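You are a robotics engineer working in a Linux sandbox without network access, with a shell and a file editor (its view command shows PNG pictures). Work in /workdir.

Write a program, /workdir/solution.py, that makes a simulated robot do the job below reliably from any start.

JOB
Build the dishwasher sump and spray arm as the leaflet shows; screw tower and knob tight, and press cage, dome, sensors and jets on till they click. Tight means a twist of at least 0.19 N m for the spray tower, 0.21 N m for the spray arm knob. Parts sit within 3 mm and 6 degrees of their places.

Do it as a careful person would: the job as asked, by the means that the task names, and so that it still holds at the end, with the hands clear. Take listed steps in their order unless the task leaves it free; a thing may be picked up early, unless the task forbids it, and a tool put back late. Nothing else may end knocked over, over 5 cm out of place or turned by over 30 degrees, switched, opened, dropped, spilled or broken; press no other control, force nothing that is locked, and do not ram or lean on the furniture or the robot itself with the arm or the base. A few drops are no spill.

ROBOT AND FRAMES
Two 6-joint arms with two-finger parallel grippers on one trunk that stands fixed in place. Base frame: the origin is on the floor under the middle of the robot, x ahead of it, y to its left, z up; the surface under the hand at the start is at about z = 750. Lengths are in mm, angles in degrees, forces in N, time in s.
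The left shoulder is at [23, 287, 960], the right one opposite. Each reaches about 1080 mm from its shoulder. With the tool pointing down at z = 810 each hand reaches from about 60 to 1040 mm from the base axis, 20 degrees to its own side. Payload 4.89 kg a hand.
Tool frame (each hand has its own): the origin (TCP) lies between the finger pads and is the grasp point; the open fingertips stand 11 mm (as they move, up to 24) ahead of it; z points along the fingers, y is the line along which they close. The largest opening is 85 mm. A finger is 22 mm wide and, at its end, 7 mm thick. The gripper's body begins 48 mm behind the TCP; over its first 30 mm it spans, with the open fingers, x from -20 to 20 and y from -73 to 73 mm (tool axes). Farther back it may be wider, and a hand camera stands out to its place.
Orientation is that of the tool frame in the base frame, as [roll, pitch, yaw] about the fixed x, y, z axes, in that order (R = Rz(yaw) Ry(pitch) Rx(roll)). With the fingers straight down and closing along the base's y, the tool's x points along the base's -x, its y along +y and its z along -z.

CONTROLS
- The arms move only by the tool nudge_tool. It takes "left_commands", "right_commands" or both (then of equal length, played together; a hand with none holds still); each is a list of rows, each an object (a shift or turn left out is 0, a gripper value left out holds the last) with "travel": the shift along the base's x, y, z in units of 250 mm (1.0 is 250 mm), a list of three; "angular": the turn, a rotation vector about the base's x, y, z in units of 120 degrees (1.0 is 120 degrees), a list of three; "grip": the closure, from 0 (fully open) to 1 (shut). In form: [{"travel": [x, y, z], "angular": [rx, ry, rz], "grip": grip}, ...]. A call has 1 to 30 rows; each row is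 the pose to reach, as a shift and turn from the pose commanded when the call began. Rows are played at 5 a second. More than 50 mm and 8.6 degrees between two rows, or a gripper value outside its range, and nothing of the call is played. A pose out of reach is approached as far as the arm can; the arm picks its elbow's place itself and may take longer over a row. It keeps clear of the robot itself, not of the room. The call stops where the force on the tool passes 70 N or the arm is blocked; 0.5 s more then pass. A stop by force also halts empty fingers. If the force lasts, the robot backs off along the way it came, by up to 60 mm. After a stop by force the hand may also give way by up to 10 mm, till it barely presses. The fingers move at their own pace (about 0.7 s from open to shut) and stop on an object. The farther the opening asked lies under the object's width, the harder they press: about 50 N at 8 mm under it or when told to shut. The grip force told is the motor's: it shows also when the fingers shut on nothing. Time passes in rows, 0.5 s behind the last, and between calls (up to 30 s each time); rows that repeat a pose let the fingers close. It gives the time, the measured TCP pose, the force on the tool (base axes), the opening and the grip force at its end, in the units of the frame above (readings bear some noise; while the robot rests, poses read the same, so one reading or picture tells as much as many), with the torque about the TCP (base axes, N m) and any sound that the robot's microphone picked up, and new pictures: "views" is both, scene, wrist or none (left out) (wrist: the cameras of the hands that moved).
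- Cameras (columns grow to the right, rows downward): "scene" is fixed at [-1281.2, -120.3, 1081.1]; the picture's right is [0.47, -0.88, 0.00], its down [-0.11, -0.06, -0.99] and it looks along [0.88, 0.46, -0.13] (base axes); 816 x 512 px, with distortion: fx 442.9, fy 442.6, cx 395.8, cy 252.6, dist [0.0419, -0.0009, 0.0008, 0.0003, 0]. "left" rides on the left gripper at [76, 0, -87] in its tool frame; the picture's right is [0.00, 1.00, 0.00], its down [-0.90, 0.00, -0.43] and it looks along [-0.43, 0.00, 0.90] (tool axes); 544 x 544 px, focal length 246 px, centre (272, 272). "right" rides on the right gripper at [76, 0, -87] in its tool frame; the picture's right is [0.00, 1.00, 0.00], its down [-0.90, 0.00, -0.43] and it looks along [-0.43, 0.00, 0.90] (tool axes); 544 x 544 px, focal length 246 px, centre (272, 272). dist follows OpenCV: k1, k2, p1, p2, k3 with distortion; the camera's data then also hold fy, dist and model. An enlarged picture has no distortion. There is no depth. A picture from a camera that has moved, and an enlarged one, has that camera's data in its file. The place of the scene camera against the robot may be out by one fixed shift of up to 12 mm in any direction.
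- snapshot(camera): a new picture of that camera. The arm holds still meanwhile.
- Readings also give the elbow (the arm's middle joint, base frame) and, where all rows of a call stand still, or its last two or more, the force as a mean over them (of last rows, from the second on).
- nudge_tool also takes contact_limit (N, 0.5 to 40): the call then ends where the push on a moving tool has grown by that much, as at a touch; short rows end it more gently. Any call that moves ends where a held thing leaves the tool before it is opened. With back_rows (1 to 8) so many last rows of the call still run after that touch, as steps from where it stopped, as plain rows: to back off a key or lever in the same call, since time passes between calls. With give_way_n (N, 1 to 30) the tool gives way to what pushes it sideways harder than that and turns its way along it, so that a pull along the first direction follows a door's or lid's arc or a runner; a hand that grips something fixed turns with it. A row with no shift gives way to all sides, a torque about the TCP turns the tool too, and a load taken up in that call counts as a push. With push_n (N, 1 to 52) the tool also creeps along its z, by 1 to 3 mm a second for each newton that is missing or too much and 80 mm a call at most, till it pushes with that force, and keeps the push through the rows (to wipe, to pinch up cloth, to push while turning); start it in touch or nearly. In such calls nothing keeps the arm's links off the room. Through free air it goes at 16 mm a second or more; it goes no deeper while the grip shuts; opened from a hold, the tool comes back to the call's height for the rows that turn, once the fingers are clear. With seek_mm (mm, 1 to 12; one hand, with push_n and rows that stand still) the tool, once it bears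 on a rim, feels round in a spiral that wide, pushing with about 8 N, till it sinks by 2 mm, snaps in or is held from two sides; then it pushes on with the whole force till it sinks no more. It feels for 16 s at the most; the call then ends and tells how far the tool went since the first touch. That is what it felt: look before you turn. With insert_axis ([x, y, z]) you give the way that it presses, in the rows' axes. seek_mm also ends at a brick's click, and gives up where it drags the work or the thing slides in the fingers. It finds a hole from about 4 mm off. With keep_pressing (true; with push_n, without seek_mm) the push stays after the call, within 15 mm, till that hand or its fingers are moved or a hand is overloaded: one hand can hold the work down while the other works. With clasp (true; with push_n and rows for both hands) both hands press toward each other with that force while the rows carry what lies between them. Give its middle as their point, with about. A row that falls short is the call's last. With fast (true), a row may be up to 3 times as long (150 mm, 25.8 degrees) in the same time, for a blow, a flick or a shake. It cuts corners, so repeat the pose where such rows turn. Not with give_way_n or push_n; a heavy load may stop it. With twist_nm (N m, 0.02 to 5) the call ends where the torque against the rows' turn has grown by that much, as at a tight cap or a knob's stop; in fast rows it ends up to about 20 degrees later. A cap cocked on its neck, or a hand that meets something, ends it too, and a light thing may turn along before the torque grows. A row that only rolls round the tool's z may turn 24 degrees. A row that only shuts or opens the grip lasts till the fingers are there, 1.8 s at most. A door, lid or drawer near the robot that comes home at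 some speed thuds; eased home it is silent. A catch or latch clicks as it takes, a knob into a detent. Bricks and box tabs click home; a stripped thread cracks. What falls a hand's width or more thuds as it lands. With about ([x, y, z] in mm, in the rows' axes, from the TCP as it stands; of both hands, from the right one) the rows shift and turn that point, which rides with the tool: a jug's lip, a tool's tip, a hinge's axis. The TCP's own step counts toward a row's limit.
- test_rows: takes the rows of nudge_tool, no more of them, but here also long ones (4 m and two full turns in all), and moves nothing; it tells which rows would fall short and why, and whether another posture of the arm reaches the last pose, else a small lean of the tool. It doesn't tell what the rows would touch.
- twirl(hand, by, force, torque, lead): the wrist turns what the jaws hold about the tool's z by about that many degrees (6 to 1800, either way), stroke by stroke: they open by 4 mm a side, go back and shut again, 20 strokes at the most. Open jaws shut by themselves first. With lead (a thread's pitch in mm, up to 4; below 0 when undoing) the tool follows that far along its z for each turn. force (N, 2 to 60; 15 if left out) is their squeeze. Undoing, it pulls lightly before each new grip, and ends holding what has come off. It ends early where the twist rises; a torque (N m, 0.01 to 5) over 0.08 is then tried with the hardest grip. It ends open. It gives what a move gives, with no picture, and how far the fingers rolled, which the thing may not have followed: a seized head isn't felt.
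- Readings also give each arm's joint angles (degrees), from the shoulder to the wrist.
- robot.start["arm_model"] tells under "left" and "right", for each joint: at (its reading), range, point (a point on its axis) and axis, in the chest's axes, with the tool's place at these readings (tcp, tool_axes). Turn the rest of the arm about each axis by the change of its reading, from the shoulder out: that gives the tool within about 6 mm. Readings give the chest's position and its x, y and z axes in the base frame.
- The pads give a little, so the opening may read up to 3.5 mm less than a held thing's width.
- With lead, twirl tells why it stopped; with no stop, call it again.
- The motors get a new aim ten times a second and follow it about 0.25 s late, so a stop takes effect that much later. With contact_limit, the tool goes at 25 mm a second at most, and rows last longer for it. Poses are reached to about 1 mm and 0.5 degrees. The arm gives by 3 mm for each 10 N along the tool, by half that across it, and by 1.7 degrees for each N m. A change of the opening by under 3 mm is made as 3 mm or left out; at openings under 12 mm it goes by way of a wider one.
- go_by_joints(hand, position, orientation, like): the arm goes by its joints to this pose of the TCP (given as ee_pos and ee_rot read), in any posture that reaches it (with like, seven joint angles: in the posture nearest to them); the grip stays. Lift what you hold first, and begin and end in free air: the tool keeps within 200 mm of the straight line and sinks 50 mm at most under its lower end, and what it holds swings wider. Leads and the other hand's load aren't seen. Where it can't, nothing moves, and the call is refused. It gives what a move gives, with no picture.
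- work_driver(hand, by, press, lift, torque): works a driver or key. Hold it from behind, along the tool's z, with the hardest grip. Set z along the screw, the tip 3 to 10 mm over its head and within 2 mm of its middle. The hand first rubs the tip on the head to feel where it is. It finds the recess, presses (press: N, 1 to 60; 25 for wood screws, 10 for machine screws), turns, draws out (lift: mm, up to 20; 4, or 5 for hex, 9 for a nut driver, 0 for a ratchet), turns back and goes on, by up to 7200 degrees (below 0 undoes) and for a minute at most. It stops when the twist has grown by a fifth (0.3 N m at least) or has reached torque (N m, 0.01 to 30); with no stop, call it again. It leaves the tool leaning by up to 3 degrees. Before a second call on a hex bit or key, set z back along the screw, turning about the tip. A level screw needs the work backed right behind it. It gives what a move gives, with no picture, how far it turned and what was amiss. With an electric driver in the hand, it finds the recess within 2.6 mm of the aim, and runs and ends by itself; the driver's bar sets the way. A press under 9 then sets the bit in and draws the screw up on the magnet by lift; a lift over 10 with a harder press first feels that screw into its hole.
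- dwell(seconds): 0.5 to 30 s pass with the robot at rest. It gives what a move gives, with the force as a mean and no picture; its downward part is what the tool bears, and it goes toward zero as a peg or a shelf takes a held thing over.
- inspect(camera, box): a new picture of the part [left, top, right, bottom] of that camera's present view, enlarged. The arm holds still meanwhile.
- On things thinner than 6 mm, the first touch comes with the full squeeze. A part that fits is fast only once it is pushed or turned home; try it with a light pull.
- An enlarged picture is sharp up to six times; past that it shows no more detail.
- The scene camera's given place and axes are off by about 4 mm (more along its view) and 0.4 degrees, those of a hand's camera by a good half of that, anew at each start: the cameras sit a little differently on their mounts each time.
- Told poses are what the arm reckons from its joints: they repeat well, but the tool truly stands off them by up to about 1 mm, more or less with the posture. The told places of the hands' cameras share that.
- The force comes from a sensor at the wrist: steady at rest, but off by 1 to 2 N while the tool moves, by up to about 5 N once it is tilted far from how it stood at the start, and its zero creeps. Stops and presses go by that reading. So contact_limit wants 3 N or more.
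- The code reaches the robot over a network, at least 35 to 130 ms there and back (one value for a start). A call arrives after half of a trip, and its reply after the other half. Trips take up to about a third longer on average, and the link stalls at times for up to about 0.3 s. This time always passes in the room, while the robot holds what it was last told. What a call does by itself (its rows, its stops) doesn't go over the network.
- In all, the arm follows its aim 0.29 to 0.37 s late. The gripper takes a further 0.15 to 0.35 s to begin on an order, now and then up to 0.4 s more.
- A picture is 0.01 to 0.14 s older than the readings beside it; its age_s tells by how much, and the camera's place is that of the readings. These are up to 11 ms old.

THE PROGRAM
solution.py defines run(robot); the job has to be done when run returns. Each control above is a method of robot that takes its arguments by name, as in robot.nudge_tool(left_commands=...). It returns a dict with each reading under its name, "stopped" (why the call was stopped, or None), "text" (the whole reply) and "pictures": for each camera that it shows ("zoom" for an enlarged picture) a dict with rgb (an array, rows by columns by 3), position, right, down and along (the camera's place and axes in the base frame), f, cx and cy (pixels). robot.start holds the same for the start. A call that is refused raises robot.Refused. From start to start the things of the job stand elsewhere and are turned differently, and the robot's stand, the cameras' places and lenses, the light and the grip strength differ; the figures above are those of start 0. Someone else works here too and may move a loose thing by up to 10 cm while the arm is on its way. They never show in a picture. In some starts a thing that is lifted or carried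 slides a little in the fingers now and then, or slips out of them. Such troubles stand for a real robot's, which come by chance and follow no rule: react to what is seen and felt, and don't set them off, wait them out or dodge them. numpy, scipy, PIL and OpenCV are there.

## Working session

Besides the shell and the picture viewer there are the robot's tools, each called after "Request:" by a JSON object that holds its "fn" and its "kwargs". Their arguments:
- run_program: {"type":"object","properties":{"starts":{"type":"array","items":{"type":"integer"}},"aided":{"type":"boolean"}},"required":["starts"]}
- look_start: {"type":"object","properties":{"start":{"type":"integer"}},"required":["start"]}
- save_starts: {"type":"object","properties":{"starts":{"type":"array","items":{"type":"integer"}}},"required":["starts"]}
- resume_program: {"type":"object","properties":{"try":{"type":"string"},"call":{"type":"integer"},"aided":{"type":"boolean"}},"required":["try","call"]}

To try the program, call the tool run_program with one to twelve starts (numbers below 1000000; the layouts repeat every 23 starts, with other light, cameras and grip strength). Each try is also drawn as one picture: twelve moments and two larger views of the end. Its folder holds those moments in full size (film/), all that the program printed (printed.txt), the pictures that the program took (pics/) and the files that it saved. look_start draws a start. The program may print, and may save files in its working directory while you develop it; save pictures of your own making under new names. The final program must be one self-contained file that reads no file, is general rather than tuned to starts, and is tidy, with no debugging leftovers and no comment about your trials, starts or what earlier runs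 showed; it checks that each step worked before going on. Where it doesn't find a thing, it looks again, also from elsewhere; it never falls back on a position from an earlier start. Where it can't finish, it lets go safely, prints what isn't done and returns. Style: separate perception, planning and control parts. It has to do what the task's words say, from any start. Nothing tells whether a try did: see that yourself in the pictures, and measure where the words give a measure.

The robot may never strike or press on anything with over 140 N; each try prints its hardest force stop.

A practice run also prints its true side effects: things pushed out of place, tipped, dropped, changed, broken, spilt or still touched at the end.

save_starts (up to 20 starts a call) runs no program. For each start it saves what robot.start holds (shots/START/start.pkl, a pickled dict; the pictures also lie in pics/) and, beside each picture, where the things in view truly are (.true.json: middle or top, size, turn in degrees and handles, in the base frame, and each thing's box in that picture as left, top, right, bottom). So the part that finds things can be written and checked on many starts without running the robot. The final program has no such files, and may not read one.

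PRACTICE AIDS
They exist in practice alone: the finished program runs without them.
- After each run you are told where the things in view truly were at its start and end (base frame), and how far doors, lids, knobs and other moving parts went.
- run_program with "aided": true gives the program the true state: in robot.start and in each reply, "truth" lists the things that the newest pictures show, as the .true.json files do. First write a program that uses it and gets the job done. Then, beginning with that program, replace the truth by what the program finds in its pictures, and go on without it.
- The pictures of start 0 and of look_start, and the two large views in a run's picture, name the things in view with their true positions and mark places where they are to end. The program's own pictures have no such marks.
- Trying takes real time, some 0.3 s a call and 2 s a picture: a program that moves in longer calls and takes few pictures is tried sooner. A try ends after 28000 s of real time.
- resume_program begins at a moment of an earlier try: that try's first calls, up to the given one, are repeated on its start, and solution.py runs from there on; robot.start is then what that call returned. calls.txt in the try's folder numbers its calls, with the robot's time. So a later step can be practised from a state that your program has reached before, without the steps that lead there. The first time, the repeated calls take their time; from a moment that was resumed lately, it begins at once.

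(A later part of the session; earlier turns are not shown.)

```bash
cd /workdir; cat src/g_job.py
```

```text
from f_control import *  # DEV
# ======================================================================================
# The job
# ======================================================================================


class Failure(Exception):
    """The job cannot be finished."""


class Job:
    """The leaflet's steps, each tried till it has worked."""
    TRIES = 10

    def __init__(self, robot):
        self.robot = robot
        self.hands = {side: Hand(robot, side) for side in SIDES}
        self.scene, self.workers, self.busy = None, {}, set(SIDES)

    def worker(self, side):
        """The worker of one side, with the other hand out of its way."""
        for other in self.busy - {side}:
            self.workers[other].park()
        self.busy = {side}
        return self.workers[side]

    def persist(self, what, step, *arguments):
        """Runs a step again after each setback."""
        for attempt in range(self.TRIES):
            try:
                return step(*arguments)
            except Setback as setback:
                print(f"{what}: {setback}; looking again")
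                for side in self.busy:
                    self.hands[side].lift(25)
        raise Failure(f"{what} went wrong {self.TRIES} times")

    def sight_housing(self):
        """Finds the housing in the first pictures, or else from other places."""
        views = [View(self.robot.start["pictures"][side], hand.camera, hand.pose, hand.opening)
                 for side, hand in self.hands.items()]
        for place in ((650, 0), (650, 200), (650, -200), (800, 0), (500, 0), None):
            score, housing = max((find_housing(view, TABLE_HEIGHT) for view in views), key=lambda find: find[0])
            if score > 0.52:
                return housing
            if place:
                left, right = self.hands.values()
                left.move(tool_pose(PARKING["left"], 0))
                right.move(tool_pose((*place, TABLE_HEIGHT + 330), 0), rest=2)
                views = [right.look(carry(right.pose, Z * 300), 1000)]
        raise Failure("the housing is nowhere to be seen")

    def set_up(self):
        """Finds the housing and learns from it how the cameras sit and how high the table is."""
        housing, heights = self.sight_housing(), []
        self.use_scene(Scene(housing))
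        for side in SIDES:
            self.persist("calibrating the camera", self.calibrate, side)
            heights.append(housing.pose[2, 3])
        housing.pose[2, 3] = np.mean(heights)
        self.use_scene(Scene(housing))

    def use_scene(self, scene):
        self.scene = scene
        self.workers = {side: Worker(hand, scene) for side, hand in self.hands.items()}

    def calibrate(self, side):
        score = self.worker(side).calibrate()
        note("calibrated", side, score, origin(self.scene.housing.pose), origin(self.hands[side].camera.mount))  # DEV
        if score < 0.55:
            self.worker(side).find_housing()
            raise Setback("the pictures do not agree")

    def survey(self):
        """Finds the trays, the wall and the parts."""
        scene, sights = self.scene, []
        centre = carry(scene.frame, Y * (BENCH_BACK - 45))
        view = self.worker("right").observe(centre, 330, 260, 20)
        scene.discover([(view, centre, 150)], [scene.arm], scene.UPRIGHT)
        for side in ("right", "left"):
            centre = carry(scene.frame, X * SIDES[side] * TRAY_OFFSET)
            for yaw in (0, 40, -40):
                view = self.worker(side).observe(centre, 360, 205, 5, scene.forward + yaw)
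                if side in scene.trays or scene.add_tray(side, view):
                    break
            else:
                raise Setback("a tray does not show")
            sights.append((view, centre, 260))
        parts = [part for part in scene.parts if part is not scene.arm]
        scene.discover(sights, parts, scene.UPRIGHT)
        scene.discover(sights, parts, scene.FALLEN)

    def sweep(self, part, places, height, reach, slant=0):
        """Looks at places of the bench till a missing part shows; tells whether it has."""
        scene = self.scene
        for place in places:
            centre = np.array([*place[:2], scene.table])
            view = self.worker(scene.side_of(centre)).observe(centre, height, reach, slant)
            scene.update(view, centre, reach, part)
            if part.body:
                return True
        return False

    def look_aslant(self, part):
        """Looks from two sides whether a part has fallen onto or against other things."""
        scene, shape = self.scene, part.kind.shape
        centre = np.array([*part.last_seen[:2], scene.table + 50])
        worker = self.worker(scene.side_of(centre))
        views = [worker.observe(centre, 200 + shape.reach / 2, 90 + shape.reach, slant, scene.forward + yaw)
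                 for slant, yaw in ((0, -30), (28, 30))]
        scene.examine(part, views, centre, 110)

    def search(self, part):
        """Looks for a missing part: where it was last, then all over the bench, then more closely and afresh."""
        scene = self.scene
        wide = carry(scene.frame, [(0, 0, 0), (TRAY_OFFSET, -40, 0), (-TRAY_OFFSET, -40, 0), (0, BENCH_BACK - 60, 0)])
        close = carry(scene.frame, list(itertools.product((330, 180, 0, -180, -330), (-110, 90), (0,))))
        if part.last_seen is not None:
            self.sweep(part, [part.last_seen], max(260, 1.6 * part.kind.shape.reach), 170)
            self.look_aslant(part)
            if part.body:
                return
            wide, close = (sorted(places, key=lambda place: np.linalg.norm(place - part.last_seen))
                           for places in (wide, close))
        if self.sweep(part, wide, 340, 220):
            return
        for other in scene.parts:
            if other.state == "loose" and other.kind.shape.colour == part.kind.shape.colour:
                other.lose()
        height = 200 + part.kind.shape.reach / 2
        if self.sweep(part, close, height, 130):
            return
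        scene.doubts.clear()
        if not self.sweep(part, close, height, 130, 30):
            raise Failure(f"the {part.kind.name} is nowhere to be seen")

    def find(self, part):
        """Finds a loose part and looks at it closely; gives the worker that is at it."""
        if not part.body:
            self.search(part)
        worker = self.worker(self.scene.side_of(part.body.middle))
        worker.locate(part)
        return worker

    def fetch(self, part):
        """Takes a loose part so that it can be seated, putting it down in between as often as that needs."""
        for _ in range(4):
            worker = self.find(part)
            if self.scene.has_fallen_home(part):
                self.scene.set_seated(part, part.kind.rest)
                return
            worker.pick(part, True)
            if worker.grip.direct:
                return
            worker.put_down()
        raise Setback("it does not come to stand upright")

    def clear_away(self, part):
        """Moves a loose part that the spray arm would overhang."""
        if not part.body:
            self.search(part)
        if part.state == "held":
            self.worker(min(self.busy)).put_down()
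        elif room_at(part.body.middle, self.scene.overhang(part)) < 32:
            worker = self.find(part)
            worker.pick(part, False)
            worker.put_down()

    def fit(self, part):
        """Takes a part, seats it, and presses or screws it home. Jets are pressed later, two at a time."""
        scene, fit = self.scene, part.kind.fit
        if part.state != "seated":
            for hand in self.hands.values():
                hand.clicks = 0
        if part.state == "loose":
            self.fetch(part)
        worker = self.worker(min(self.busy))
        if part.state == "held":
            worker.seat(part)
        worker.check_seat(part)
        if fit == "jet":
            return
        if fit == "screw":
            worker.run_down(part)
            if part is scene.knob:
                self.set_arm_back()
            self.worker(worker.hand.side).tighten(part)
        elif fit != "loose":
            worker.press(part)
        part.mount[2, 3] = part.place[2]
        scene.restack()
        part.state = "done"

    def pair(self):
        """Both workers, first the one whose hand is over the bench."""
        sides = sorted(SIDES, key=lambda side: side not in self.busy)
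        self.busy = set(SIDES)
        return Pair([self.workers[side] for side in sides])

    def arm_heading(self):
        """Looks which way the spray arm points on the housing."""
        self.worker(min(self.busy)).find_housing()
        return heading(self.scene.arm.mount)

    def set_arm_back(self):
        """Sees that the spray arm, which still spins freely, stands as far short of its heading as it should."""
        for _ in range(3):
            angle = wrap(self.scene.arm.kind.lead - self.arm_heading(), 180)
            if -10 < angle < 5:
                return
            self.pair().turn_arm(angle)
        raise Setback("the spray arm does not stay where it is put")

    def straighten_arm(self):
        """Turns the clamped spray arm clockwise to its heading, and the knob with it to the end of its thread.

        It is never turned the other way, for that would undo the tower, nor further if the housing turns along.
        """
        arm, housing = self.scene.arm, self.scene.housing
        start = heading(housing.pose)
        for _ in range(4):
            angle = wrap(self.arm_heading() - 85, 180) + 85
            arm.state = "done" if angle < 3 else "seated"
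            if angle < 3 or abs(wrap(heading(housing.pose) - start)) > 20:
                return
            self.pair().turn_arm(-min(angle, 110))
        raise Setback("the spray arm does not follow the hands")

    def press_jets(self, jets):
        for jet in jets:
            if jet.state != "seated":
                self.fit(jet)
        self.worker(min(self.busy)).find_housing()
        self.pair().press(jets)
        for jet in jets:
            jet.state = "done"

    def build(self):
        self.set_up()
        scene = self.scene
        self.persist("looking over the bench", self.survey)
        for part in scene.parts:
            for other in (scene.knob, *scene.jets) if part is scene.arm else ():
                self.persist(f"making room for the {other.kind.name}", self.clear_away, other)
            self.persist(part.kind.name, self.fit, part)
            if part is scene.knob:
                self.persist("setting the spray arm straight", self.straighten_arm)
        for jets in (scene.jets[:2], scene.jets[2:]):
            self.persist("pressing the jets", self.press_jets, jets)
        self.persist("setting the spray arm straight", self.straighten_arm)

    def withdraw(self):
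        """Puts down what is still held and takes the hands away."""
        for worker in self.workers.values():
            try:
                if worker.part:
                    worker.put_back()
                worker.park()
            except (Setback, self.robot.Refused) as trouble:
                print(f"clearing the {worker.hand.side} hand: {trouble}")


def run(robot):
    job = Job(robot)
    try:
        job.build()
    except (Failure, robot.Refused) as trouble:
        print(f"Stopped: {trouble}.")
    job.withdraw()
    parts = job.scene.parts if job.scene else []
    undone = [part.kind.name for part in parts if part.state != "done"] if parts else list(KINDS)
    print("Not done: " + ", ".join(undone) + "." if undone else "All parts are fitted.")
```

```bash
cd /workdir; cat src/d_scene.py
```

```text
from c_perception import *  # DEV
@dataclass(eq=False)
class Part:
    """One part to be fitted."""
    kind: Kind
    place: tuple
    state: str = "loose"        # then "held", "seated" and "done"
    body: Body = None           # None while it is not known where the part is
    mount: np.ndarray = None    # its pose on the housing, or on the spray arm, once it is seated
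    last_seen: np.ndarray = None
    astray: bool = False        # whether it has been lost or doubted since it was last taken
    turned: float = 0           # how far it has been screwed on

    @property
    def upright(self):
        return tilt(self.body.pose) < 12 or self.kind.shape is BALL

    def lose(self):
        if self.body and (self.last_seen is None or not self.astray):
            self.last_seen = self.body.middle
        self.state, self.body, self.mount, self.astray, self.turned = "loose", None, None, True, 0


class Scene:
    """All that is known of the bench and of the things on it."""
    UPRIGHT, FALLEN = (0,), (90, 110, 180)

    def __init__(self, housing):
        self.housing, self.frame = housing, housing.pose.copy()
        self.table, self.forward = self.frame[2, 3], heading(self.frame) + 90
        self.wall = self.frame @ shift(-BENCH_WIDTH, 0, 0)
        self.back = BENCH_BACK
        self.trays, self.holders, self.doubts = {}, [], []
        self.parts = [Part(kind, (side * kind.place[0], *kind.place[1:])) for kind in KINDS.values()
                      for side in ((1, -1) if kind.fit == "jet" else (1,))]
        self.arm, self.knob = (part for part in self.parts if part.kind.shape in (SPRAY_ARM, KNOB))
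        self.jets = [part for part in self.parts if part.kind.fit == "jet"]

    @property
    def leaflet(self):
        return Body(LEAFLET, self.frame @ shift(Y * self.back) @ turn(-X * LEAFLET_LEAN))

    def bodies(self, *without):
        known = [self.housing, *self.trays.values(), *self.holders, *(part.body for part in self.parts if part.body)]
        return [body for body in known if body not in without]

    def floor(self, points):
        """Height of the table, tray or deck under some points."""
        heights = np.full(points.shape[:-1], self.table)
        for tray in self.trays.values():
            heights[(abs(carry(inverse(tray.pose), points)[..., :2]) < TRAY_SIZE / 2).all(axis=-1)] += TRAY_FLOOR
        on_deck = np.linalg.norm((points - origin(self.housing.pose))[..., :2], axis=-1) < HOUSING.radius
        return np.where(on_deck, self.table + DECK_HEIGHT, heights)

    def obstacles(self, *without):
        """The topmost points of all that stands over the floor."""
        points = np.vstack([body.points[body.shape.normals @ body.pose[2, :3] > -0.3]
                            for body in (self.leaflet, *self.bodies(*without))])
        points = points[points[:, 2] > self.floor(points) + 0.5]
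        points = points[np.argsort(-points[:, 2])]
        return points[np.unique(points[:, :2] // 2 @ (1, 10000), return_index=True)[1]]

    def places(self, centre, reach, step):
        """Points of the floor round a centre that lie on the bench."""
        points = centre + grid(reach, step)
        points[:, 2] = self.floor(points)
        x, y, _ = carry(inverse(self.frame), points).T
        return points[(carry(inverse(self.wall), points)[:, 0] > 0) & (x < BENCH_WIDTH) & (y > BENCH_FRONT)
                      & (carry(inverse(self.leaflet.pose), points)[:, 1] < 30)]

    def side_of(self, point):
        return "left" if carry(inverse(self.frame), point)[0] < -40 else "right"

    def base(self, part):
        return self.arm.body if part in self.jets else self.housing

    def home(self, part):
        return self.base(part).pose @ shift(part.place) @ turn(Z * part.kind.lead)

    def overhang(self, part):
        """Points of the spray arm as it will stand over the bench when it is a part's turn."""
        pose = self.home(self.arm) @ turn(-Z * self.arm.kind.lead * (part in self.jets))
        return carry(pose, thinned(600, SPRAY_ARM.points)[0])

    def add_tray(self, side, view):
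        """Finds a tray with its holder ring, and beside the left one the wall."""
        tray = find_tray(view, carry(self.frame, X * SIDES[side] * TRAY_OFFSET), heading(self.frame))
        if tray:
            shape, place = HOLDERS[side]
            holder = Body(shape, tray.pose @ shift(*place, TRAY_FLOOR))
            align(holder, [view], (3, 3, 0, 0, 0, 0), (4, 3, 2, 1.5))
            self.trays[side] = tray
            self.holders.append(holder)
            edge = find_table_edge(view, self.frame) if side == "left" else None
            if edge is not None:
                self.wall = edge @ shift(-WALL_GAP, 0, 0)
        return bool(tray)

    def discover(self, sights, parts, tilts):
        """Seeks those of some parts that are missing, in views that are each given with a centre and a reach."""
        missing = [part for part in parts if not part.body]
        found = []
        for kind, (view, centre, reach) in itertools.product(dict.fromkeys(part.kind for part in missing), sights):
            places = self.places(centre, reach, 4.3 if kind.shape.wide else 2.5)
            if len(places) and (tilts == self.UPRIGHT or not kind.shape.wide):
                found += [(*find, kind, view) for find in spot(kind, view, places, tilts, self.bodies(), 5)]
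        least = 0.39 if tilts == self.UPRIGHT else 0.16
        sites = []
        for score, body, kind, view in sorted(found, key=lambda find: -find[0]):
            if score > least and self.is_new(body, view):
                site = next((site for site in sites if overlap(body, site["first"], view)), None)
                if site is None:
                    sites.append(site := {"first": body})
                site.setdefault(kind, (score - least, body))
        merits = np.array([[site.get(part.kind, (0,))[0] for site in sites] for part in missing], ndmin=2)
        for row, column in zip(*linear_sum_assignment(merits, maximize=True)):
            if merits[row, column] > 0:
                missing[row].body = sites[column][missing[row].kind][1]
                note("found", missing[row].kind.name, merits[row, column] + least, missing[row].body.middle, tilt(missing[row].body.pose))  # DEV
        if self.arm in missing and self.arm.body:
            self.back = max(self.back, carry(inverse(self.frame), self.arm.body.middle)[1] + LEAFLET_GAP)

    def is_ruled_out(self, body):
        return sum(shape is body.shape and np.linalg.norm(body.middle - place) < 8 for shape, place in self.doubts) > 1

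    def doubt(self, part):
        """Notes that a close look did not show a part; the second time, it is sought elsewhere."""
        self.doubts.append((part.kind.shape, part.body.middle))
        part.astray = True
        if self.is_ruled_out(part.body):
            part.lose()

    def is_new(self, body, view):
        """Whether a find is not ruled out, and not explained by what is known already."""
        if self.is_ruled_out(body) or any(overlap(body, part.body, view) for part in self.parts if part.body):
            return False
        return body.shape.colour not in PLAIN_COLOURS or stands_out(body, view, self.bodies())

    def update(self, view, centre, reach, wanted):
        """Checks the loose parts in a view, and seeks a wanted one and all that are no longer where they were."""
        loose = [part for part in self.parts if part.state == "loose"]
        sought = [wanted]
        for part in loose:
            if not part.body or np.linalg.norm((part.body.middle - centre)[:2]) > reach:
                continue
            others = self.bodies(part.body)
            if view.shows(thinned(100, part.body.points)[0], others).mean() > 0.6 \
                    and follow(part.kind, part.body, view, others) < (0.12 if tilt(part.body.pose) > 1 else 0.3):
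                note("gone", part.kind.name)  # DEV
                part.lose()
                sought.append(part)
        self.discover([(view, centre, reach)], loose, self.UPRIGHT)
        self.discover([(view, centre, reach)], dict.fromkeys(sought), self.FALLEN)

    def examine(self, part, views, centre, reach):
        """Finds out from two views how a part stands or lies near a place; tells whether they show it."""
        kind, shape, others = part.kind, part.kind.shape, self.bodies(part.body)
        twins = [body for body in others if body.shape.colour == shape.colour and not body.shape.wide]
        guesses = spot_anyhow(shape, views, np.array([*centre[:2], self.table]), reach, twins, 6 + reach // 6)
        guesses += [Body(shape, part.body.pose)] if part.body else []
        fits = [(pin_down(kind, body, views, others), body) for body in guesses]
        for _, body in sorted(fits, key=lambda fit: -fit[0]):
            if not shape.wide:
                flipped = Body(shape, body.pose @ turn(X * 180, shape.middle))
                body = max(body, flipped, key=lambda guess: pin_down(kind, guess, views, others))
            foot = origin(level(body.pose))
            if tilt(body.pose) < 6 and abs(foot[2] - self.floor(foot)) < 2:
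                self.stand(body)
                align(body, views, (2, 2, 0, 0, 0, kind.spin), (1.5, 1, 0.7, 0.5), others)
            score = min(presence(body, view, others) for view in views)
            note("examined", score, body.middle, tilt(body.pose), reach, [round(fit[0]) for fit in fits])  # DEV
            if score < (0.42 if shape.wide else 0.33):
                return False
            if not self.is_ruled_out(body) and all(room_at(body.middle, twin.middle[None]) > 8 for twin in twins):
                part.body = body
                return True
        return False

    def stand(self, body):
        """Sets a body upright on the floor under it."""
        foot = origin(level(body.pose))
        body.pose = shift(Z * (self.floor(foot) - foot[2])) @ level(body.pose)

    def has_fallen_home(self, part):
        """Whether a loose part that needs no heading has come to rest on its own seat."""
        kind, offset = part.kind, inverse(self.home(part)) @ part.body.pose
        miss = carry(offset, kind.shape.middle) - kind.shape.middle - Z * kind.rest
        if part is self.arm:
            return np.linalg.norm(miss) < 7 and tilt(offset) < 20
        return not kind.period and np.linalg.norm(miss) < 2.5 and tilt(offset) < 5

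    def set_seated(self, part, height):
        """Notes that a part sits at a height over its place."""
        spin = heading(inverse(self.base(part).pose) @ part.body.pose)
        part.state, part.mount = "seated", shift(part.place) @ shift(Z * height) @ turn(Z * spin)
        self.restack()

    def restack(self):
        for part in self.parts:
            if part.mount is not None:
                part.body.pose = self.base(part).pose @ part.mount

    def follow_housing(self, view, anywhere=False):
        """Fits the housing, with what sits on it, to a view; tells whether it shows there."""
        before = self.housing.pose
        found = find_housing(view, self.table)[1] if anywhere else None
        if found:
            self.housing.pose = shift(found.pose[:2, 3], self.table) @ turn(Z * heading(found.pose))
            self.restack()
        riders = [part.body for part in self.parts if part.mount is not None and part not in (self.arm, *self.jets)]
        align(self.housing, [view], (2, 2, 0, 0, 0, 1.5), (3, 2, 1.5, 1, 0.7, 0.5), self.bodies(), riders=riders)
        self.restack()
        scores = [match(body, view, self.bodies()) for body in (self.housing, *riders)]
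        score = sum(scores) / max(1, np.count_nonzero(scores))
        note("housing", score, origin(self.housing.pose) - origin(before), heading(self.housing.pose))  # DEV
        if score < 0.3:
            self.housing.pose = before
            self.restack()
        return score >= 0.3

    def follow_arm(self, view, anywhere=False):
        """Fits the spray arm, which spins and rocks on its tower, to a view; tells whether it shows there."""
        body = self.arm.body
        before = body.pose
        riders = [jet.body for jet in self.jets if jet.mount is not None]
        others = self.bodies(body, *riders)
        if anywhere:
            body.pose = shift(origin(self.home(self.arm))) @ turn(Z * heading(before))
            orient(body, [view], 180, others)
        self.arm.mount = inverse(self.housing.pose) @ level(body.pose)
        self.restack()
        align(body, [view], (0.5, 0.5, 0.2, 0, 1.5, 1.5), (4, 3, 2, 1.5, 1, 0.7, 0.5), others,
              axes=body.pose[:3, :3], riders=riders)
        score = match(body, view, self.bodies())
        note("arm", score, rotation_vector(inverse(self.housing.pose) @ body.pose), carry(inverse(self.home(self.arm)), origin(body.pose)))  # DEV
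        self.arm.mount = inverse(self.housing.pose) @ (body.pose if score >= 0.3 else before)
        self.restack()
        return score >= 0.3

    def seen_on_seat(self, part, view):
        """The pose in which a view shows a seated part; None if it does not show there."""
        body, others = Body(part.kind.shape, part.body.pose), self.bodies(part.body)
        if part.kind.period and not body.shape.wide:
            orient(body, [view], part.kind.period, others)
        score = follow(part.kind, body, view, others, 1.5)
        note("seated", score, origin(inverse(part.body.pose) @ body.pose), heading(inverse(part.body.pose) @ body.pose))  # DEV
        return body.pose if score > 0.2 else None
```

```bash
cd /workdir; cat src/f_control.py
```

```text
from e_planning import *  # DEV
# ======================================================================================
# Control
# ======================================================================================


class Setback(Exception):
    """A step has gone wrong; it may work after a new look."""


class Hand:
    """One arm with its gripper and camera."""

    def __init__(self, robot, side):
        self.robot, self.side, self.clicks = robot, side, 0
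        self.read(robot.start)
        self.aim = self.pose
        chest = shift(robot.start["chest position"])
        chest[:3, :3] = np.array(robot.start["chest axes"]).T
        self.linkage = Linkage(robot.start["arm_model"][side], chest)
        self.camera = Camera(robot.start["pictures"][side], self.pose)

    def read(self, reply):
        self.pose = shift(reply[self.side + "_ee_pos"])
        self.pose[:3, :3] = Rotation.from_euler("xyz", reply[self.side + "_ee_rot"], degrees=True).as_matrix()
        self.opening = reply[self.side + "_grip_width"]
        self.force = np.array(reply.get(self.side + "_mean force", reply[self.side + "_wrist_force"]))
        self.torque = np.array(reply[self.side + "_torque"])
        self.clicks += sum(row.count("snap") + row.count("click")
                           for row in reply["text"].splitlines() if row.startswith("heard"))

    def commands(self, poses, opening=None):
        rows = [{"travel": ((origin(pose) - origin(self.aim)) / 250).tolist(),
                 "angular": (rotation_vector(pose @ inverse(self.aim)) / 120).tolist()} for pose in poses]
        if opening is not None:
            for row in rows:
                row["grip"] = float(np.clip(1 - opening / FULL_OPENING, 0, 1))
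        return {self.side + "_commands": rows}

    def play(self, poses, opening=None, **options):
        """Goes through poses; tells whether it got to the last one without a stop."""
        for first in range(0, len(poses), 20):
            batch = poses[first:first + 20]
            reply = self.robot.nudge_tool(**self.commands(batch, opening), **options)
            self.read(reply)
            self.aim = self.pose if reply["stopped"] else batch[-1]
            if reply["stopped"]:
                return False
        return True

    def move(self, *targets, step=40, rest=1, **options):
        """Goes to poses in straight lines, and rests at each for some rows."""
        return self.play([pose for start, end in zip([self.aim, *targets], targets)
                          for pose in self.linkage.between(start, end, step, 8) + [end] * rest], **options)

    def lower(self, height, step=2, limit=4, up=Z):
        """Goes down in a straight line to a measured height, unless it touches something first."""
        goal = shift(up / up[2] * (height - self.pose[2, 3])) @ self.aim
        return self.move(goal, step=step, rest=0, contact_limit=limit)

    def lift(self, distance):
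        """Goes straight up, slowly, into free air."""
        goal = shift(Z * distance) @ self.aim
        if not self.move(goal, step=10, rest=2) and np.linalg.norm(self.force) < 25:
            self.move(goal, step=10, rest=2)
        self.aim = self.pose

    def settle(self, target, point):
        """Trims the aim till a point of the tool is measured, seen from above, where a nearby pose has it."""
        self.move(shift(carry(target, point) - carry(self.pose, point)) @ turn(
            rotation_vector(target @ inverse(self.pose)), carry(self.aim, point)) @ self.aim, step=10)
        for _ in range(4):
            miss = (carry(target, point) - carry(self.pose, point)) * (1, 1, 0)
            if np.linalg.norm(miss) < 0.3:
                break
            self.play([shift(0.8 * miss) @ self.aim] * 2)

    def set_opening(self, opening):
        self.play([self.aim], opening)

    def look(self, point, radius):
        """An enlarged view of a ball around a point."""
        size, local = self.camera.size, carry(inverse(self.pose @ self.camera.mount), point)
        stretch = np.linalg.norm(local) / local[2] ** 2
        half = int(np.clip(self.camera.focal * radius * stretch, size / 12, size / 2))
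        middle = np.clip(size / 2 + self.camera.focal * local[:2] / local[2], half, size - half).astype(int)
        box = [*(middle - half).tolist(), *(middle + half).tolist()]
        picture = self.robot.inspect(camera=self.side, box=box)["pictures"]["zoom"]
        return View(picture, self.camera, self.pose, self.opening)


class Worker:
    """What one hand can do in the scene: look, take, seat, press and screw."""

    def __init__(self, hand, scene):
        self.hand, self.scene = hand, scene
        self.planner = Planner(scene, hand.linkage, hand.camera)
        self.part = self.grip = self.seen = self.source = None

    def check_load(self):
        """Notes where the held part is, or that it has left its place in the fingers."""
        part, opening = self.part, self.hand.opening
        if not part:
            return
        part.body.pose = self.hand.pose @ self.grip.pose
        if opening < 2:
            self.part = None
            part.lose()
            raise Setback("it slipped out of the fingers")
        if opening < self.grip.width - 4:
            self.grip.width = opening
            self.put_back()
            raise Setback("it shifted in the fingers")

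    def travel(self, target, opening=None):
        hand = self.hand
        step = origin(target) - origin(hand.aim)
        if np.linalg.norm(step[:2]) < 6 and np.linalg.norm(rotation_vector(target @ inverse(hand.aim))) < 6:
            way = [target]
        else:
            way = self.planner.route(hand.aim, target, max(hand.opening, opening or 0), self.part and self.part.body)
        if opening is not None and abs(opening - hand.opening) > 1:
            if len(way) > 1:
                hand.move(way.pop(0), rest=0)
            hand.set_opening(opening)
        arrived = hand.move(*way, target, step=30 if self.part else 40)
        hand.aim = hand.pose
        self.check_load()
        if not arrived or np.linalg.norm(origin(target) - origin(hand.pose)) > 6:
            self.planner.failed.append(target)
            raise Setback("the arm did not get to its goal")

    def observe(self, point, height, radius, slant=0, yaw=None):
        tool = self.planner.viewpoint(point, height, radius, self.hand.opening, slant, yaw)
        if tool is None:
            raise Setback("there is no room to look at it")
        self.travel(tool)
        return self.hand.look(point, radius)

    def park(self):
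        self.travel(tool_pose(PARKING[self.hand.side], 0))

    def calibrate(self):
        """Looks at the housing from four sides to learn how the camera sits; tells how well that fits."""
        centre, views = origin(self.scene.housing.pose) + Z * 50, []
        for height, yaw, slant, lean in ((200, 125, 0, -10), (190, 35, 35, 15), (200, -55, 0, -10), (300, 0, -10, 0)):
            tool = self.planner.sighting(centre, height, self.scene.forward + yaw, slant, lean)
            self.travel(self.planner.eased(tool, centre))
            views.append(self.hand.look(centre, 115))
        return calibrate(self.scene.housing, views)

    def locate(self, part):
        """Looks at a loose part from above, and from the side too unless it plainly stands upright."""
        shape, centre = part.kind.shape, part.body.middle
        view = self.observe(centre, max(200, 1.4 * shape.radius), max(110, shape.radius + 20))
        self.scene.update(view, centre, 110, part)
        if not part.body:
            raise Setback("it is not where it was")
        if part.astray or tilt(part.body.pose) > 1 or match(part.body, view, self.scene.bodies(part.body)) < 0.45:
            centre, radius = part.body.middle, max(35, 1.5 * shape.reach)
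            views = [self.observe(centre, 140 + shape.reach, radius)]
            yaw = self.planner.linkage.split(self.hand.pose)[1]
            views.append(self.observe(centre, 120 + shape.reach, radius, 35, yaw + 45))
            if not self.scene.examine(part, views, centre, 25):
                self.scene.doubt(part)
                raise Setback("a closer look does not show it")

    def home_in(self, part, tool):
        """Looks at a part that is about to be taken, and gives the tool pose that suits where it is now."""
        before = Body(part.kind.shape, part.body.pose)
        view = self.hand.look(part.body.middle, np.clip(1.3 * before.shape.reach, 40, 120))
        score = follow(part.kind, part.body, view, self.scene.bodies(part.body))
        note("home in", score, part.body.middle - before.middle, heading(part.body.pose @ inverse(before.pose)))  # DEV
        if score < 0.2 or np.linalg.norm(part.body.middle - before.middle) > 3.5:
            part.body.pose = before.pose
            self.scene.doubt(part)
            raise Setback("it has moved")
        return part.body.pose @ inverse(before.pose) @ tool

    def pick(self, part, to_seat):
        """Takes a loose part and lifts it."""
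        hand, plan = self.hand, self.planner.taking(part, to_seat)
        if not plan:
            self.shove(part)
            raise Setback("there was no room for the fingers")
        tool, grip = plan
        tips, up = Z * fingertip(grip.width), part.body.pose[:3, 2] if part.kind.shape.wide else Z
        clearance = ((part.body.points - carry(tool, tips)) @ up).max() + 18
        self.travel(shift(up * clearance) @ tool, grip.opening)
        tool = self.home_in(part, tool)
        hand.settle(shift(up * clearance) @ tool, tips)
        if not hand.lower(tool[2, 3], 4, 5, up) and hand.pose[2, 3] > tool[2, 3] + 1.5:
            self.planner.failed.append(tool)
            raise Setback("the fingers met something on the way down")
        tool = self.home_in(part, tool)
        if np.linalg.norm((carry(tool, tips) - carry(hand.pose, tips))[:2]) > 1:
            hand.settle(tool, tips)
        hand.set_opening(0)
        note("gripped", hand.opening, grip.width, hand.force)  # DEV
        if not -3.5 < hand.opening - grip.width < 2:
            hand.set_opening(grip.opening)
            self.planner.failed.append(tool)
            self.scene.doubt(part)
            raise Setback("the fingers did not close on it as they should")
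        grip.pose = shift(carry(inverse(hand.pose) @ tool, tips) * (1, 0, 1) - tips) @ grip.pose
        self.part, self.grip, self.seen, self.source = part, grip, grip.pose, hand.pose
        part.state, part.astray = "held", False
        self.check_load()
        self.check_grip(self.look_at_load(), 1.5)
        hand.lift(clearance)
        self.check_load()

    def shove(self, part):
        """Pushes a part that cannot be taken where it is to a place with more room, if there is a way."""
        hand, plan = self.hand, self.planner.shoving(part)
        if plan:
            tool, way = plan
            self.travel(shift(Z * 40) @ tool, 0)
            hand.settle(shift(Z * 40) @ tool, Z * fingertip(0))
            if hand.lower(tool[2, 3], 4, 5):
                hand.move(shift(way) @ hand.aim, step=4, contact_limit=5)
                part.body.pose = shift(0.9 * (origin(hand.pose) - origin(tool)) * (1, 1, 0)) @ part.body.pose
                hand.move(shift(-4 * unit(way)) @ hand.aim)
            hand.lift(40)

    def look_at_load(self):
        return self.hand.look(self.part.body.middle, np.clip(1.3 * self.part.kind.shape.reach, 55, 120))

    def check_grip(self, view, tolerance=0.8):
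        """Sees whether the held part has slid between the pads; tells whether it has."""
        kind = self.part.kind
        score, pose = fit_in_hand(kind, view, self.seen)
        slide = seen_apart(kind.shape, view, view.tool @ pose, view.tool @ self.seen)
        note("in hand", score, slide, origin(pose) - origin(self.grip.pose), rotation_vector(pose @ inverse(self.grip.pose)))  # DEV
        slid = score > 0.25 and slide > tolerance
        if slid:
            self.grip.pose = pose @ inverse(self.seen) @ self.grip.pose
        if slid or score > 0.25 and self.seen is self.grip.pose:
            self.seen = pose
        spin = heading(inverse(self.grip.pose) @ pose)
        if kind.period and score > 0.25 and abs(spin) > 2:
            self.grip.pose, self.seen = self.grip.pose @ turn(Z * spin), pose
        self.check_load()
        return slid

    def release(self):
        """Lets go of the held part and rises clear of it."""
        part, self.part = self.part, None
        self.hand.set_opening(self.grip.opening)
        self.hand.lift(part.body.points[:, 2].max() + 30 - carry(self.hand.pose, Z * fingertip(self.grip.width))[2])

    def put_back(self):
        """Lowers the held part where it came from, till it touches, and lets go."""
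        part = self.part
        self.travel(shift(Z * 60) @ self.source)
        self.hand.lower(self.source[2, 3] - 1, 4, 5)
        part.body.pose = self.hand.pose @ self.grip.pose
        self.release()
        part.lose()

    def put_down(self):
        """Puts the held part down on a free spot of a tray, or else back."""
        part, hand = self.part, self.hand
        for _ in range(5):
            points = self.scene.obstacles(part.body)
            _, tool, rise = self.planner.set_down(part, self.grip, self.planner.free_spots(part, points), points)
            if tool is None:
                break
            self.travel(shift(Z * 65) @ tool)
            if self.check_grip(self.look_at_load(), 1.5):
                continue
            hand.lower(tool[2, 3] + rise + 6, 5, 5)
            hand.lower(min(hand.pose[2, 3] - 1, tool[2, 3] + (rise or -1.5)))
            self.check_load()
            if hand.pose[2, 3] < tool[2, 3] + rise + 5:
                self.release()
                if tilt(part.body.pose) < part.kind.shape.tipping or part.kind.shape is BALL:
                    self.scene.stand(part.body)
                part.state = "loose"
                return
            self.planner.failed.append(tool)
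            hand.lift(40)
        self.put_back()
        raise Setback("there is no room to put it down")

    def find_housing(self):
        """Looks for the housing, and for the spray arm on it, from high above."""
        scene = self.scene
        for yaw in (0, 60, -60):
            view = self.observe(origin(scene.housing.pose) + Z * 60, 310, 240, 5, scene.forward + yaw)
            if (scene.follow_housing(view) or scene.follow_housing(view, anywhere=True)) \
                    and (scene.arm.mount is None or scene.follow_arm(view, anywhere=True)):
                return
        raise Setback("the housing does not show")

    def follow_base(self, part, view):
        """Fits what a part goes on to a view; tells whether it shows there."""
        return (self.scene.follow_arm if part in self.scene.jets else self.scene.follow_housing)(view)

    def seating(self, part):
        """The tool's pose with the held part at its place, and how high over that the hand has to let go."""
        _, tool, rise = self.planner.seat(part, self.grip, self.scene.obstacles(part.body), part.kind.rest + 5)
        if tool is None:
            self.put_down()
            raise Setback("it has to be taken anew")
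        return tool, rise

    def approach(self, part):
        """Brings the held part close over its place, with a look from higher up and one from there."""
        scene, hand = self.scene, self.hand
        tops = [other.body.points[:, 2].max() + 15 for other in scene.parts if other.mount is not None]
        clearance = max([scene.table + TRAVEL_HEIGHT + 8, *tops]) - scene.home(part)[2, 3]
        self.travel(shift(Z * clearance) @ self.seating(part)[0])
        sure = not self.follow_base(part, hand.look(scene.base(part).middle, scene.base(part).shape.radius + 10))
        if sure:
            self.find_housing()
        for _ in range(4):
            hover = shift(Z * (part.kind.entry + 4)) @ self.seating(part)[0]
            self.travel(hover)
            view = self.look_at_load()
            self.check_grip(view)
            if not self.follow_base(part, view) and not sure:
                self.find_housing()
                sure = True
                continue
            tool, rise = self.seating(part)
            goal, foot = shift(Z * (part.kind.entry + 4)) @ tool, origin(self.grip.pose)
            if np.linalg.norm(carry(goal, foot) - carry(hover, foot)) < 3 \
                    and np.linalg.norm(rotation_vector(goal @ inverse(hover))) < 3:
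                hand.settle(goal, foot)
                self.check_load()
                return tool, rise
        raise Setback("it does not stay in line with its place")

    def insert(self, kind, home, rest):
        """Lowers the held part toward a height over its home, feeling for its guide if need be; gives the height."""
        hand = self.hand
        bottom = home + rest - (12 if kind.fit == "jet" else 0 if rest > kind.rest else 3 if kind.rest else 1.2)
        highest = home + max(rest + 2.5, (kind.entry - 4) * (kind.fit == "push"))
        hand.lower(bottom)
        note("inserted", hand.pose[2, 3] - home, rest, hand.force)  # DEV
        self.check_load()
        if hand.pose[2, 3] > home + rest + 2.5:
            hand.lower(home + rest - 1, 1, 10)
            note("pushed", hand.pose[2, 3] - home, hand.force)  # DEV
            self.check_load()
        if hand.pose[2, 3] > highest:
            hand.play([hand.aim] * 2, push_n=10, seek_mm=3, insert_axis=[0, 0, -1])
            note("sought", hand.pose[2, 3] - home, hand.force)  # DEV
            hand.move(shift(Z * 0.3 * max(0, hand.force[2])) @ hand.aim)
            hand.aim = hand.pose
            hand.lower(min(bottom, hand.pose[2, 3] - 1))
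            self.check_load()
        if hand.pose[2, 3] > highest:
            hand.lift(kind.entry + 15)
            self.check_load()
            raise Setback("it does not go into its place")
        return hand.pose[2, 3] - home

    def seat(self, part):
        """Puts the held part into its place and lets go."""
        kind = part.kind
        tool, rise = self.approach(part)
        height = self.insert(kind, tool[2, 3], max(kind.rest, rise))
        self.scene.set_seated(part, height if kind.fit == "push" else kind.rest)
        if kind.fit == "screw":
            self.stroke(part)
        self.release()

    def check_seat(self, part):
        """Looks whether a part sits in its place; if not, it counts as loose again."""
        scene, pose = self.scene, None
        radius = np.clip(part.kind.shape.reach + 25, 60, 230)
        for slant, yaw in ((0, 0), (10, -40), (30, 50)):
            if yaw or part.kind.period or np.linalg.norm(origin(self.hand.pose) - part.body.middle) > 150:
                view = self.observe(part.body.middle, 150 + radius / 2, radius, slant, scene.forward + yaw)
            else:
                view = self.hand.look(part.body.middle, radius)
            if scene.follow_arm(view, bool(yaw)) if part is scene.arm else self.follow_base(part, view):
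                pose = scene.seen_on_seat(part, view)
            elif part is not scene.arm:
                self.find_housing()
            if pose is not None:
                break
        if pose is None:
            part.lose()
            raise Setback("it does not show in its place")
        offset = inverse(scene.home(part)) @ pose
        askew = abs(wrap(heading(offset), part.kind.period)) if part.kind.period and part is not scene.arm else 0
        if np.linalg.norm(offset[:2, 3]) > 2.5 or askew > 4.5:
            part.state, part.mount, part.body.pose = "loose", None, pose
            raise Setback("it sits askew")

    def press(self, part):
        """Presses a seated part home with the fingertips, harder and harder, till it clicks or is down."""
        hand = self.hand
        tool, opening = self.planner.pressing(part)
        if tool is None:
            raise Setback("there is no room to press it")
        rest = max(0, part.mount[2, 3] - part.place[2])
        self.travel(shift(Z * (rest + 10)) @ tool, opening)
        hand.lower(tool[2, 3] - 4)
        for force in (25, 40, 52):
            hand.play([hand.aim] * 7, push_n=force)
            height = hand.pose[2, 3] - tool[2, 3]
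            note("pressed", force, height, hand.force, hand.clicks)  # DEV
            home = hand.clicks > 0 if part.kind.fit == "click" else height < (0.5 if force < 40 else 1.5)
            if home or not -5 < height < rest + 5:
                break
        hand.lift(45)
        if not home or abs(height) > 3:
            raise Setback("it has not gone home")

    def stroke(self, part):
        """Screws the held part on, down its thread, as far as the wrist goes; tells whether it has met its seat."""
        hand, start = self.hand, self.hand.aim
        linkage, twist = hand.linkage, hand.torque[2]
        yaw = linkage.split(hand.pose)[1]
        span = yaw - linkage.bearing(origin(start)) + STROKE
        poses = [shift(-Z * (1 + part.kind.pitch * angle / 360)) @ turn(-Z * angle, origin(start)) @ start
                 for angle in np.linspace(0, span, math.ceil(span / 8) + 1)[1:]]
        free = all(hand.play(poses[first:first + 20], twist_nm=0.12) and hand.torque[2] - twist < 0.13
                   for first in range(0, len(poses), 20))
        part.turned += yaw - linkage.split(hand.pose)[1]
        note("stroke", part.turned, free, hand.torque[2] - twist, hand.force, hand.pose[2, 3] - start[2, 3])  # DEV
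        return not free

    def take_on_axis(self, tool, width, opening):
        """Closes the fingers to an opening on a part that turns on the tower; gives the twist that the free hand read."""
        hand = self.hand
        if np.linalg.norm(origin(tool) - origin(hand.pose)) > 10:
            self.travel(shift(Z * 65) @ tool, width + 12)
        else:
            hand.move(shift(origin(hand.aim) - origin(tool)) @ tool)
        hand.settle(shift(Z * (hand.pose[2, 3] - tool[2, 3])) @ tool, np.zeros(3))
        down = hand.lower(tool[2, 3], 4, 6) or hand.pose[2, 3] < tool[2, 3] + 2
        zero = hand.torque[2]
        if down:
            hand.set_opening(opening)
        if not down or abs(hand.opening - width) > 3:
            hand.set_opening(width + 12)
            hand.lift(65)
            raise Setback("the fingers do not get hold of it")
        return zero

    def run_down(self, part):
        """Screws a seated part on with a light grip, stroke by stroke, till it meets its seat."""
        kind, width, stops = part.kind, part.kind.holds[0].width, 0
        for _ in range(10):
            self.take_on_axis(self.planner.screw_grip(part, STROKE), width, width - 2)
            met = self.stroke(part)
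            self.hand.set_opening(width + 12)
            stops += met
            if met and part.turned > kind.thread - 250 or stops > 3:
                break
        self.hand.lift(65)
        if not met or part.turned < kind.thread - 400:
            raise Setback("it does not run down its thread")

    def tighten(self, part):
        """Turns a part on in small steps, bearing down on the housing, till the twist is well over its mark."""
        hand, width, mark = self.hand, part.kind.holds[0].width, part.kind.twist
        zero = self.take_on_axis(self.planner.screw_grip(part, 60), width, 0)
        hand.move(shift(-Z * 4) @ hand.aim)
        twists = []
        while len(twists) < 60:
            hand.play([turn(-Z * 2, origin(hand.aim)) @ hand.aim] * 2)
            twists.append(hand.torque[2] - zero)
            firm = sum(twist > 1.35 * mark for twist in twists)
            if twists[-1] > 0.42 or firm > 12 or len(twists) > 20 and max(twists) < 0.1:
                break
        note("tighten", np.array(twists) * 100, hand.force, hand.look(origin(hand.pose), 120) and "")  # DEV
        hand.move(shift(Z * 4) @ hand.aim)
        hand.set_opening(width + 12)
        hand.lift(65)
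        if max(twists) < 1.35 * mark:
            raise Setback("it does not get tight")


class Pair:
    """What takes both hands, one at each blade of the spray arm."""

    def __init__(self, workers):
        self.workers, self.scene = workers, workers[0].scene
        self.hands = [worker.hand for worker in workers]

    def play(self, paths, opening=None):
        """Takes both hands through as many poses each; tells whether that went without a stop."""
        for first in range(0, len(paths[0]), 30):
            batches, commands = [path[first:first + 30] for path in paths], {}
            for hand, batch in zip(self.hands, batches):
                commands.update(hand.commands(batch, opening))
            reply = self.hands[0].robot.nudge_tool(**commands)
            for hand, batch in zip(self.hands, batches):
                hand.read(reply)
                hand.aim = hand.pose if reply["stopped"] else batch[-1]
            if reply["stopped"]:
                return False
        return True

    def lower(self, distances, step=2):
        count = math.ceil(max(map(abs, distances)) / step) or 1
        return self.play([[shift(-Z * distance * min(1, row / count)) @ hand.aim for row in range(1, count + 3)]
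                          for hand, distance in zip(self.hands, distances)])

    def set_opening(self, opening):
        self.play([[hand.aim] for hand in self.hands], opening)

    def lift(self):
        self.lower((-55, -55), 5)
        for hand in self.hands:
            hand.aim = hand.pose

    def loads(self, axis):
        """The torque on both hands about a vertical axis, and the mean of the upward forces on them."""
        twist = sum(np.cross(origin(hand.pose) - axis, hand.force)[2] / 1000 + hand.torque[2] for hand in self.hands)
        return np.array([twist, np.mean([hand.force[2] for hand in self.hands])])

    def drive(self, axis, angle, zero):
        """Turns both hands about an axis; the harder that goes, the more they bear down to keep the housing still."""
        count, depth = math.ceil(abs(angle) / 8), 0
        wanted = 25 if -15 < angle < 0 else 2
        for _ in range(count):
            twist, push = self.loads(axis) - zero
            wanted = max(wanted, min(30 * (twist - 0.3), 30))
            note("drive", twist, push, wanted, depth)  # DEV
            sink = np.clip(0.4 * (wanted - push), -depth, 16 - depth)
            depth += sink
            if not self.play([[shift(-Z * sink) @ turn(Z * share * angle / count, axis) @ hand.aim
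                               for share in (0, 0.5, 1)] for hand in self.hands]):
                break
        note("turned", angle, self.loads(axis) - zero, self.loads(axis)[0] - zero[0])  # DEV
        self.lower((-depth, -depth))

    def turn_arm(self, angle):
        """Turns the spray arm by its blades."""
        scene, width = self.scene, BLADE_HOLD.width
        axis = origin(scene.home(scene.arm))
        tools = [worker.planner.blade_grip(worker.hand.side, angle) for worker in self.workers]
        for worker, tool in zip(self.workers, tools):
            worker.travel(shift(Z * 45) @ tool, width + 16)
            worker.hand.settle(shift(Z * 45) @ tool, np.zeros(3))
        held = all(hand.lower(tool[2, 3], 4, 6) or hand.pose[2, 3] < tool[2, 3] + 2
                   for hand, tool in zip(self.hands, tools))
        zero = self.loads(axis)
        if held:
            self.set_opening(0)
            held = all(abs(hand.opening - width) < 4 for hand in self.hands)
        if held:
            self.drive(axis, angle, zero)
            scene.arm.mount = scene.arm.mount @ turn(Z * angle)
            scene.restack()
        self.set_opening(width + 16)
        self.lift()
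        if not held:
            raise Setback("the hands do not get hold of the blades")

    def press(self, jets):
        """Presses two jets that face each other at once, so that neither the spray arm nor the housing tips."""
        self.scene.arm.mount, heights = level(self.scene.arm.mount), []
        self.scene.restack()
        for worker in self.workers:
            jet = max(jets, key=lambda jet: -SIDES[worker.hand.side] * jet.body.middle[1])
            tool, opening = worker.planner.pressing(jet)
            if tool is None:
                raise Setback("there is no room to press them")
            worker.travel(shift(Z * 20) @ tool, opening)
            worker.hand.clicks = 0
            heights.append(worker.hand.pose[2, 3] - tool[2, 3])
        zero = np.array([hand.force[2] for hand in self.hands])
        self.lower(heights)
        for _ in range(12):
            push, clicks = np.array([hand.force[2] for hand in self.hands]) - zero, self.hands[0].clicks
            note("jets", push, clicks, [hand.pose[2, 3] for hand in self.hands])  # DEV
            if clicks >= 2 or push.min() > 50 or not self.lower(np.clip(0.3 * (53 - push), 0, 2.5)):
                break
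        self.lift()
        if self.hands[0].clicks < 2 and push.min() < 48:
            raise Setback("they have not clicked")
```

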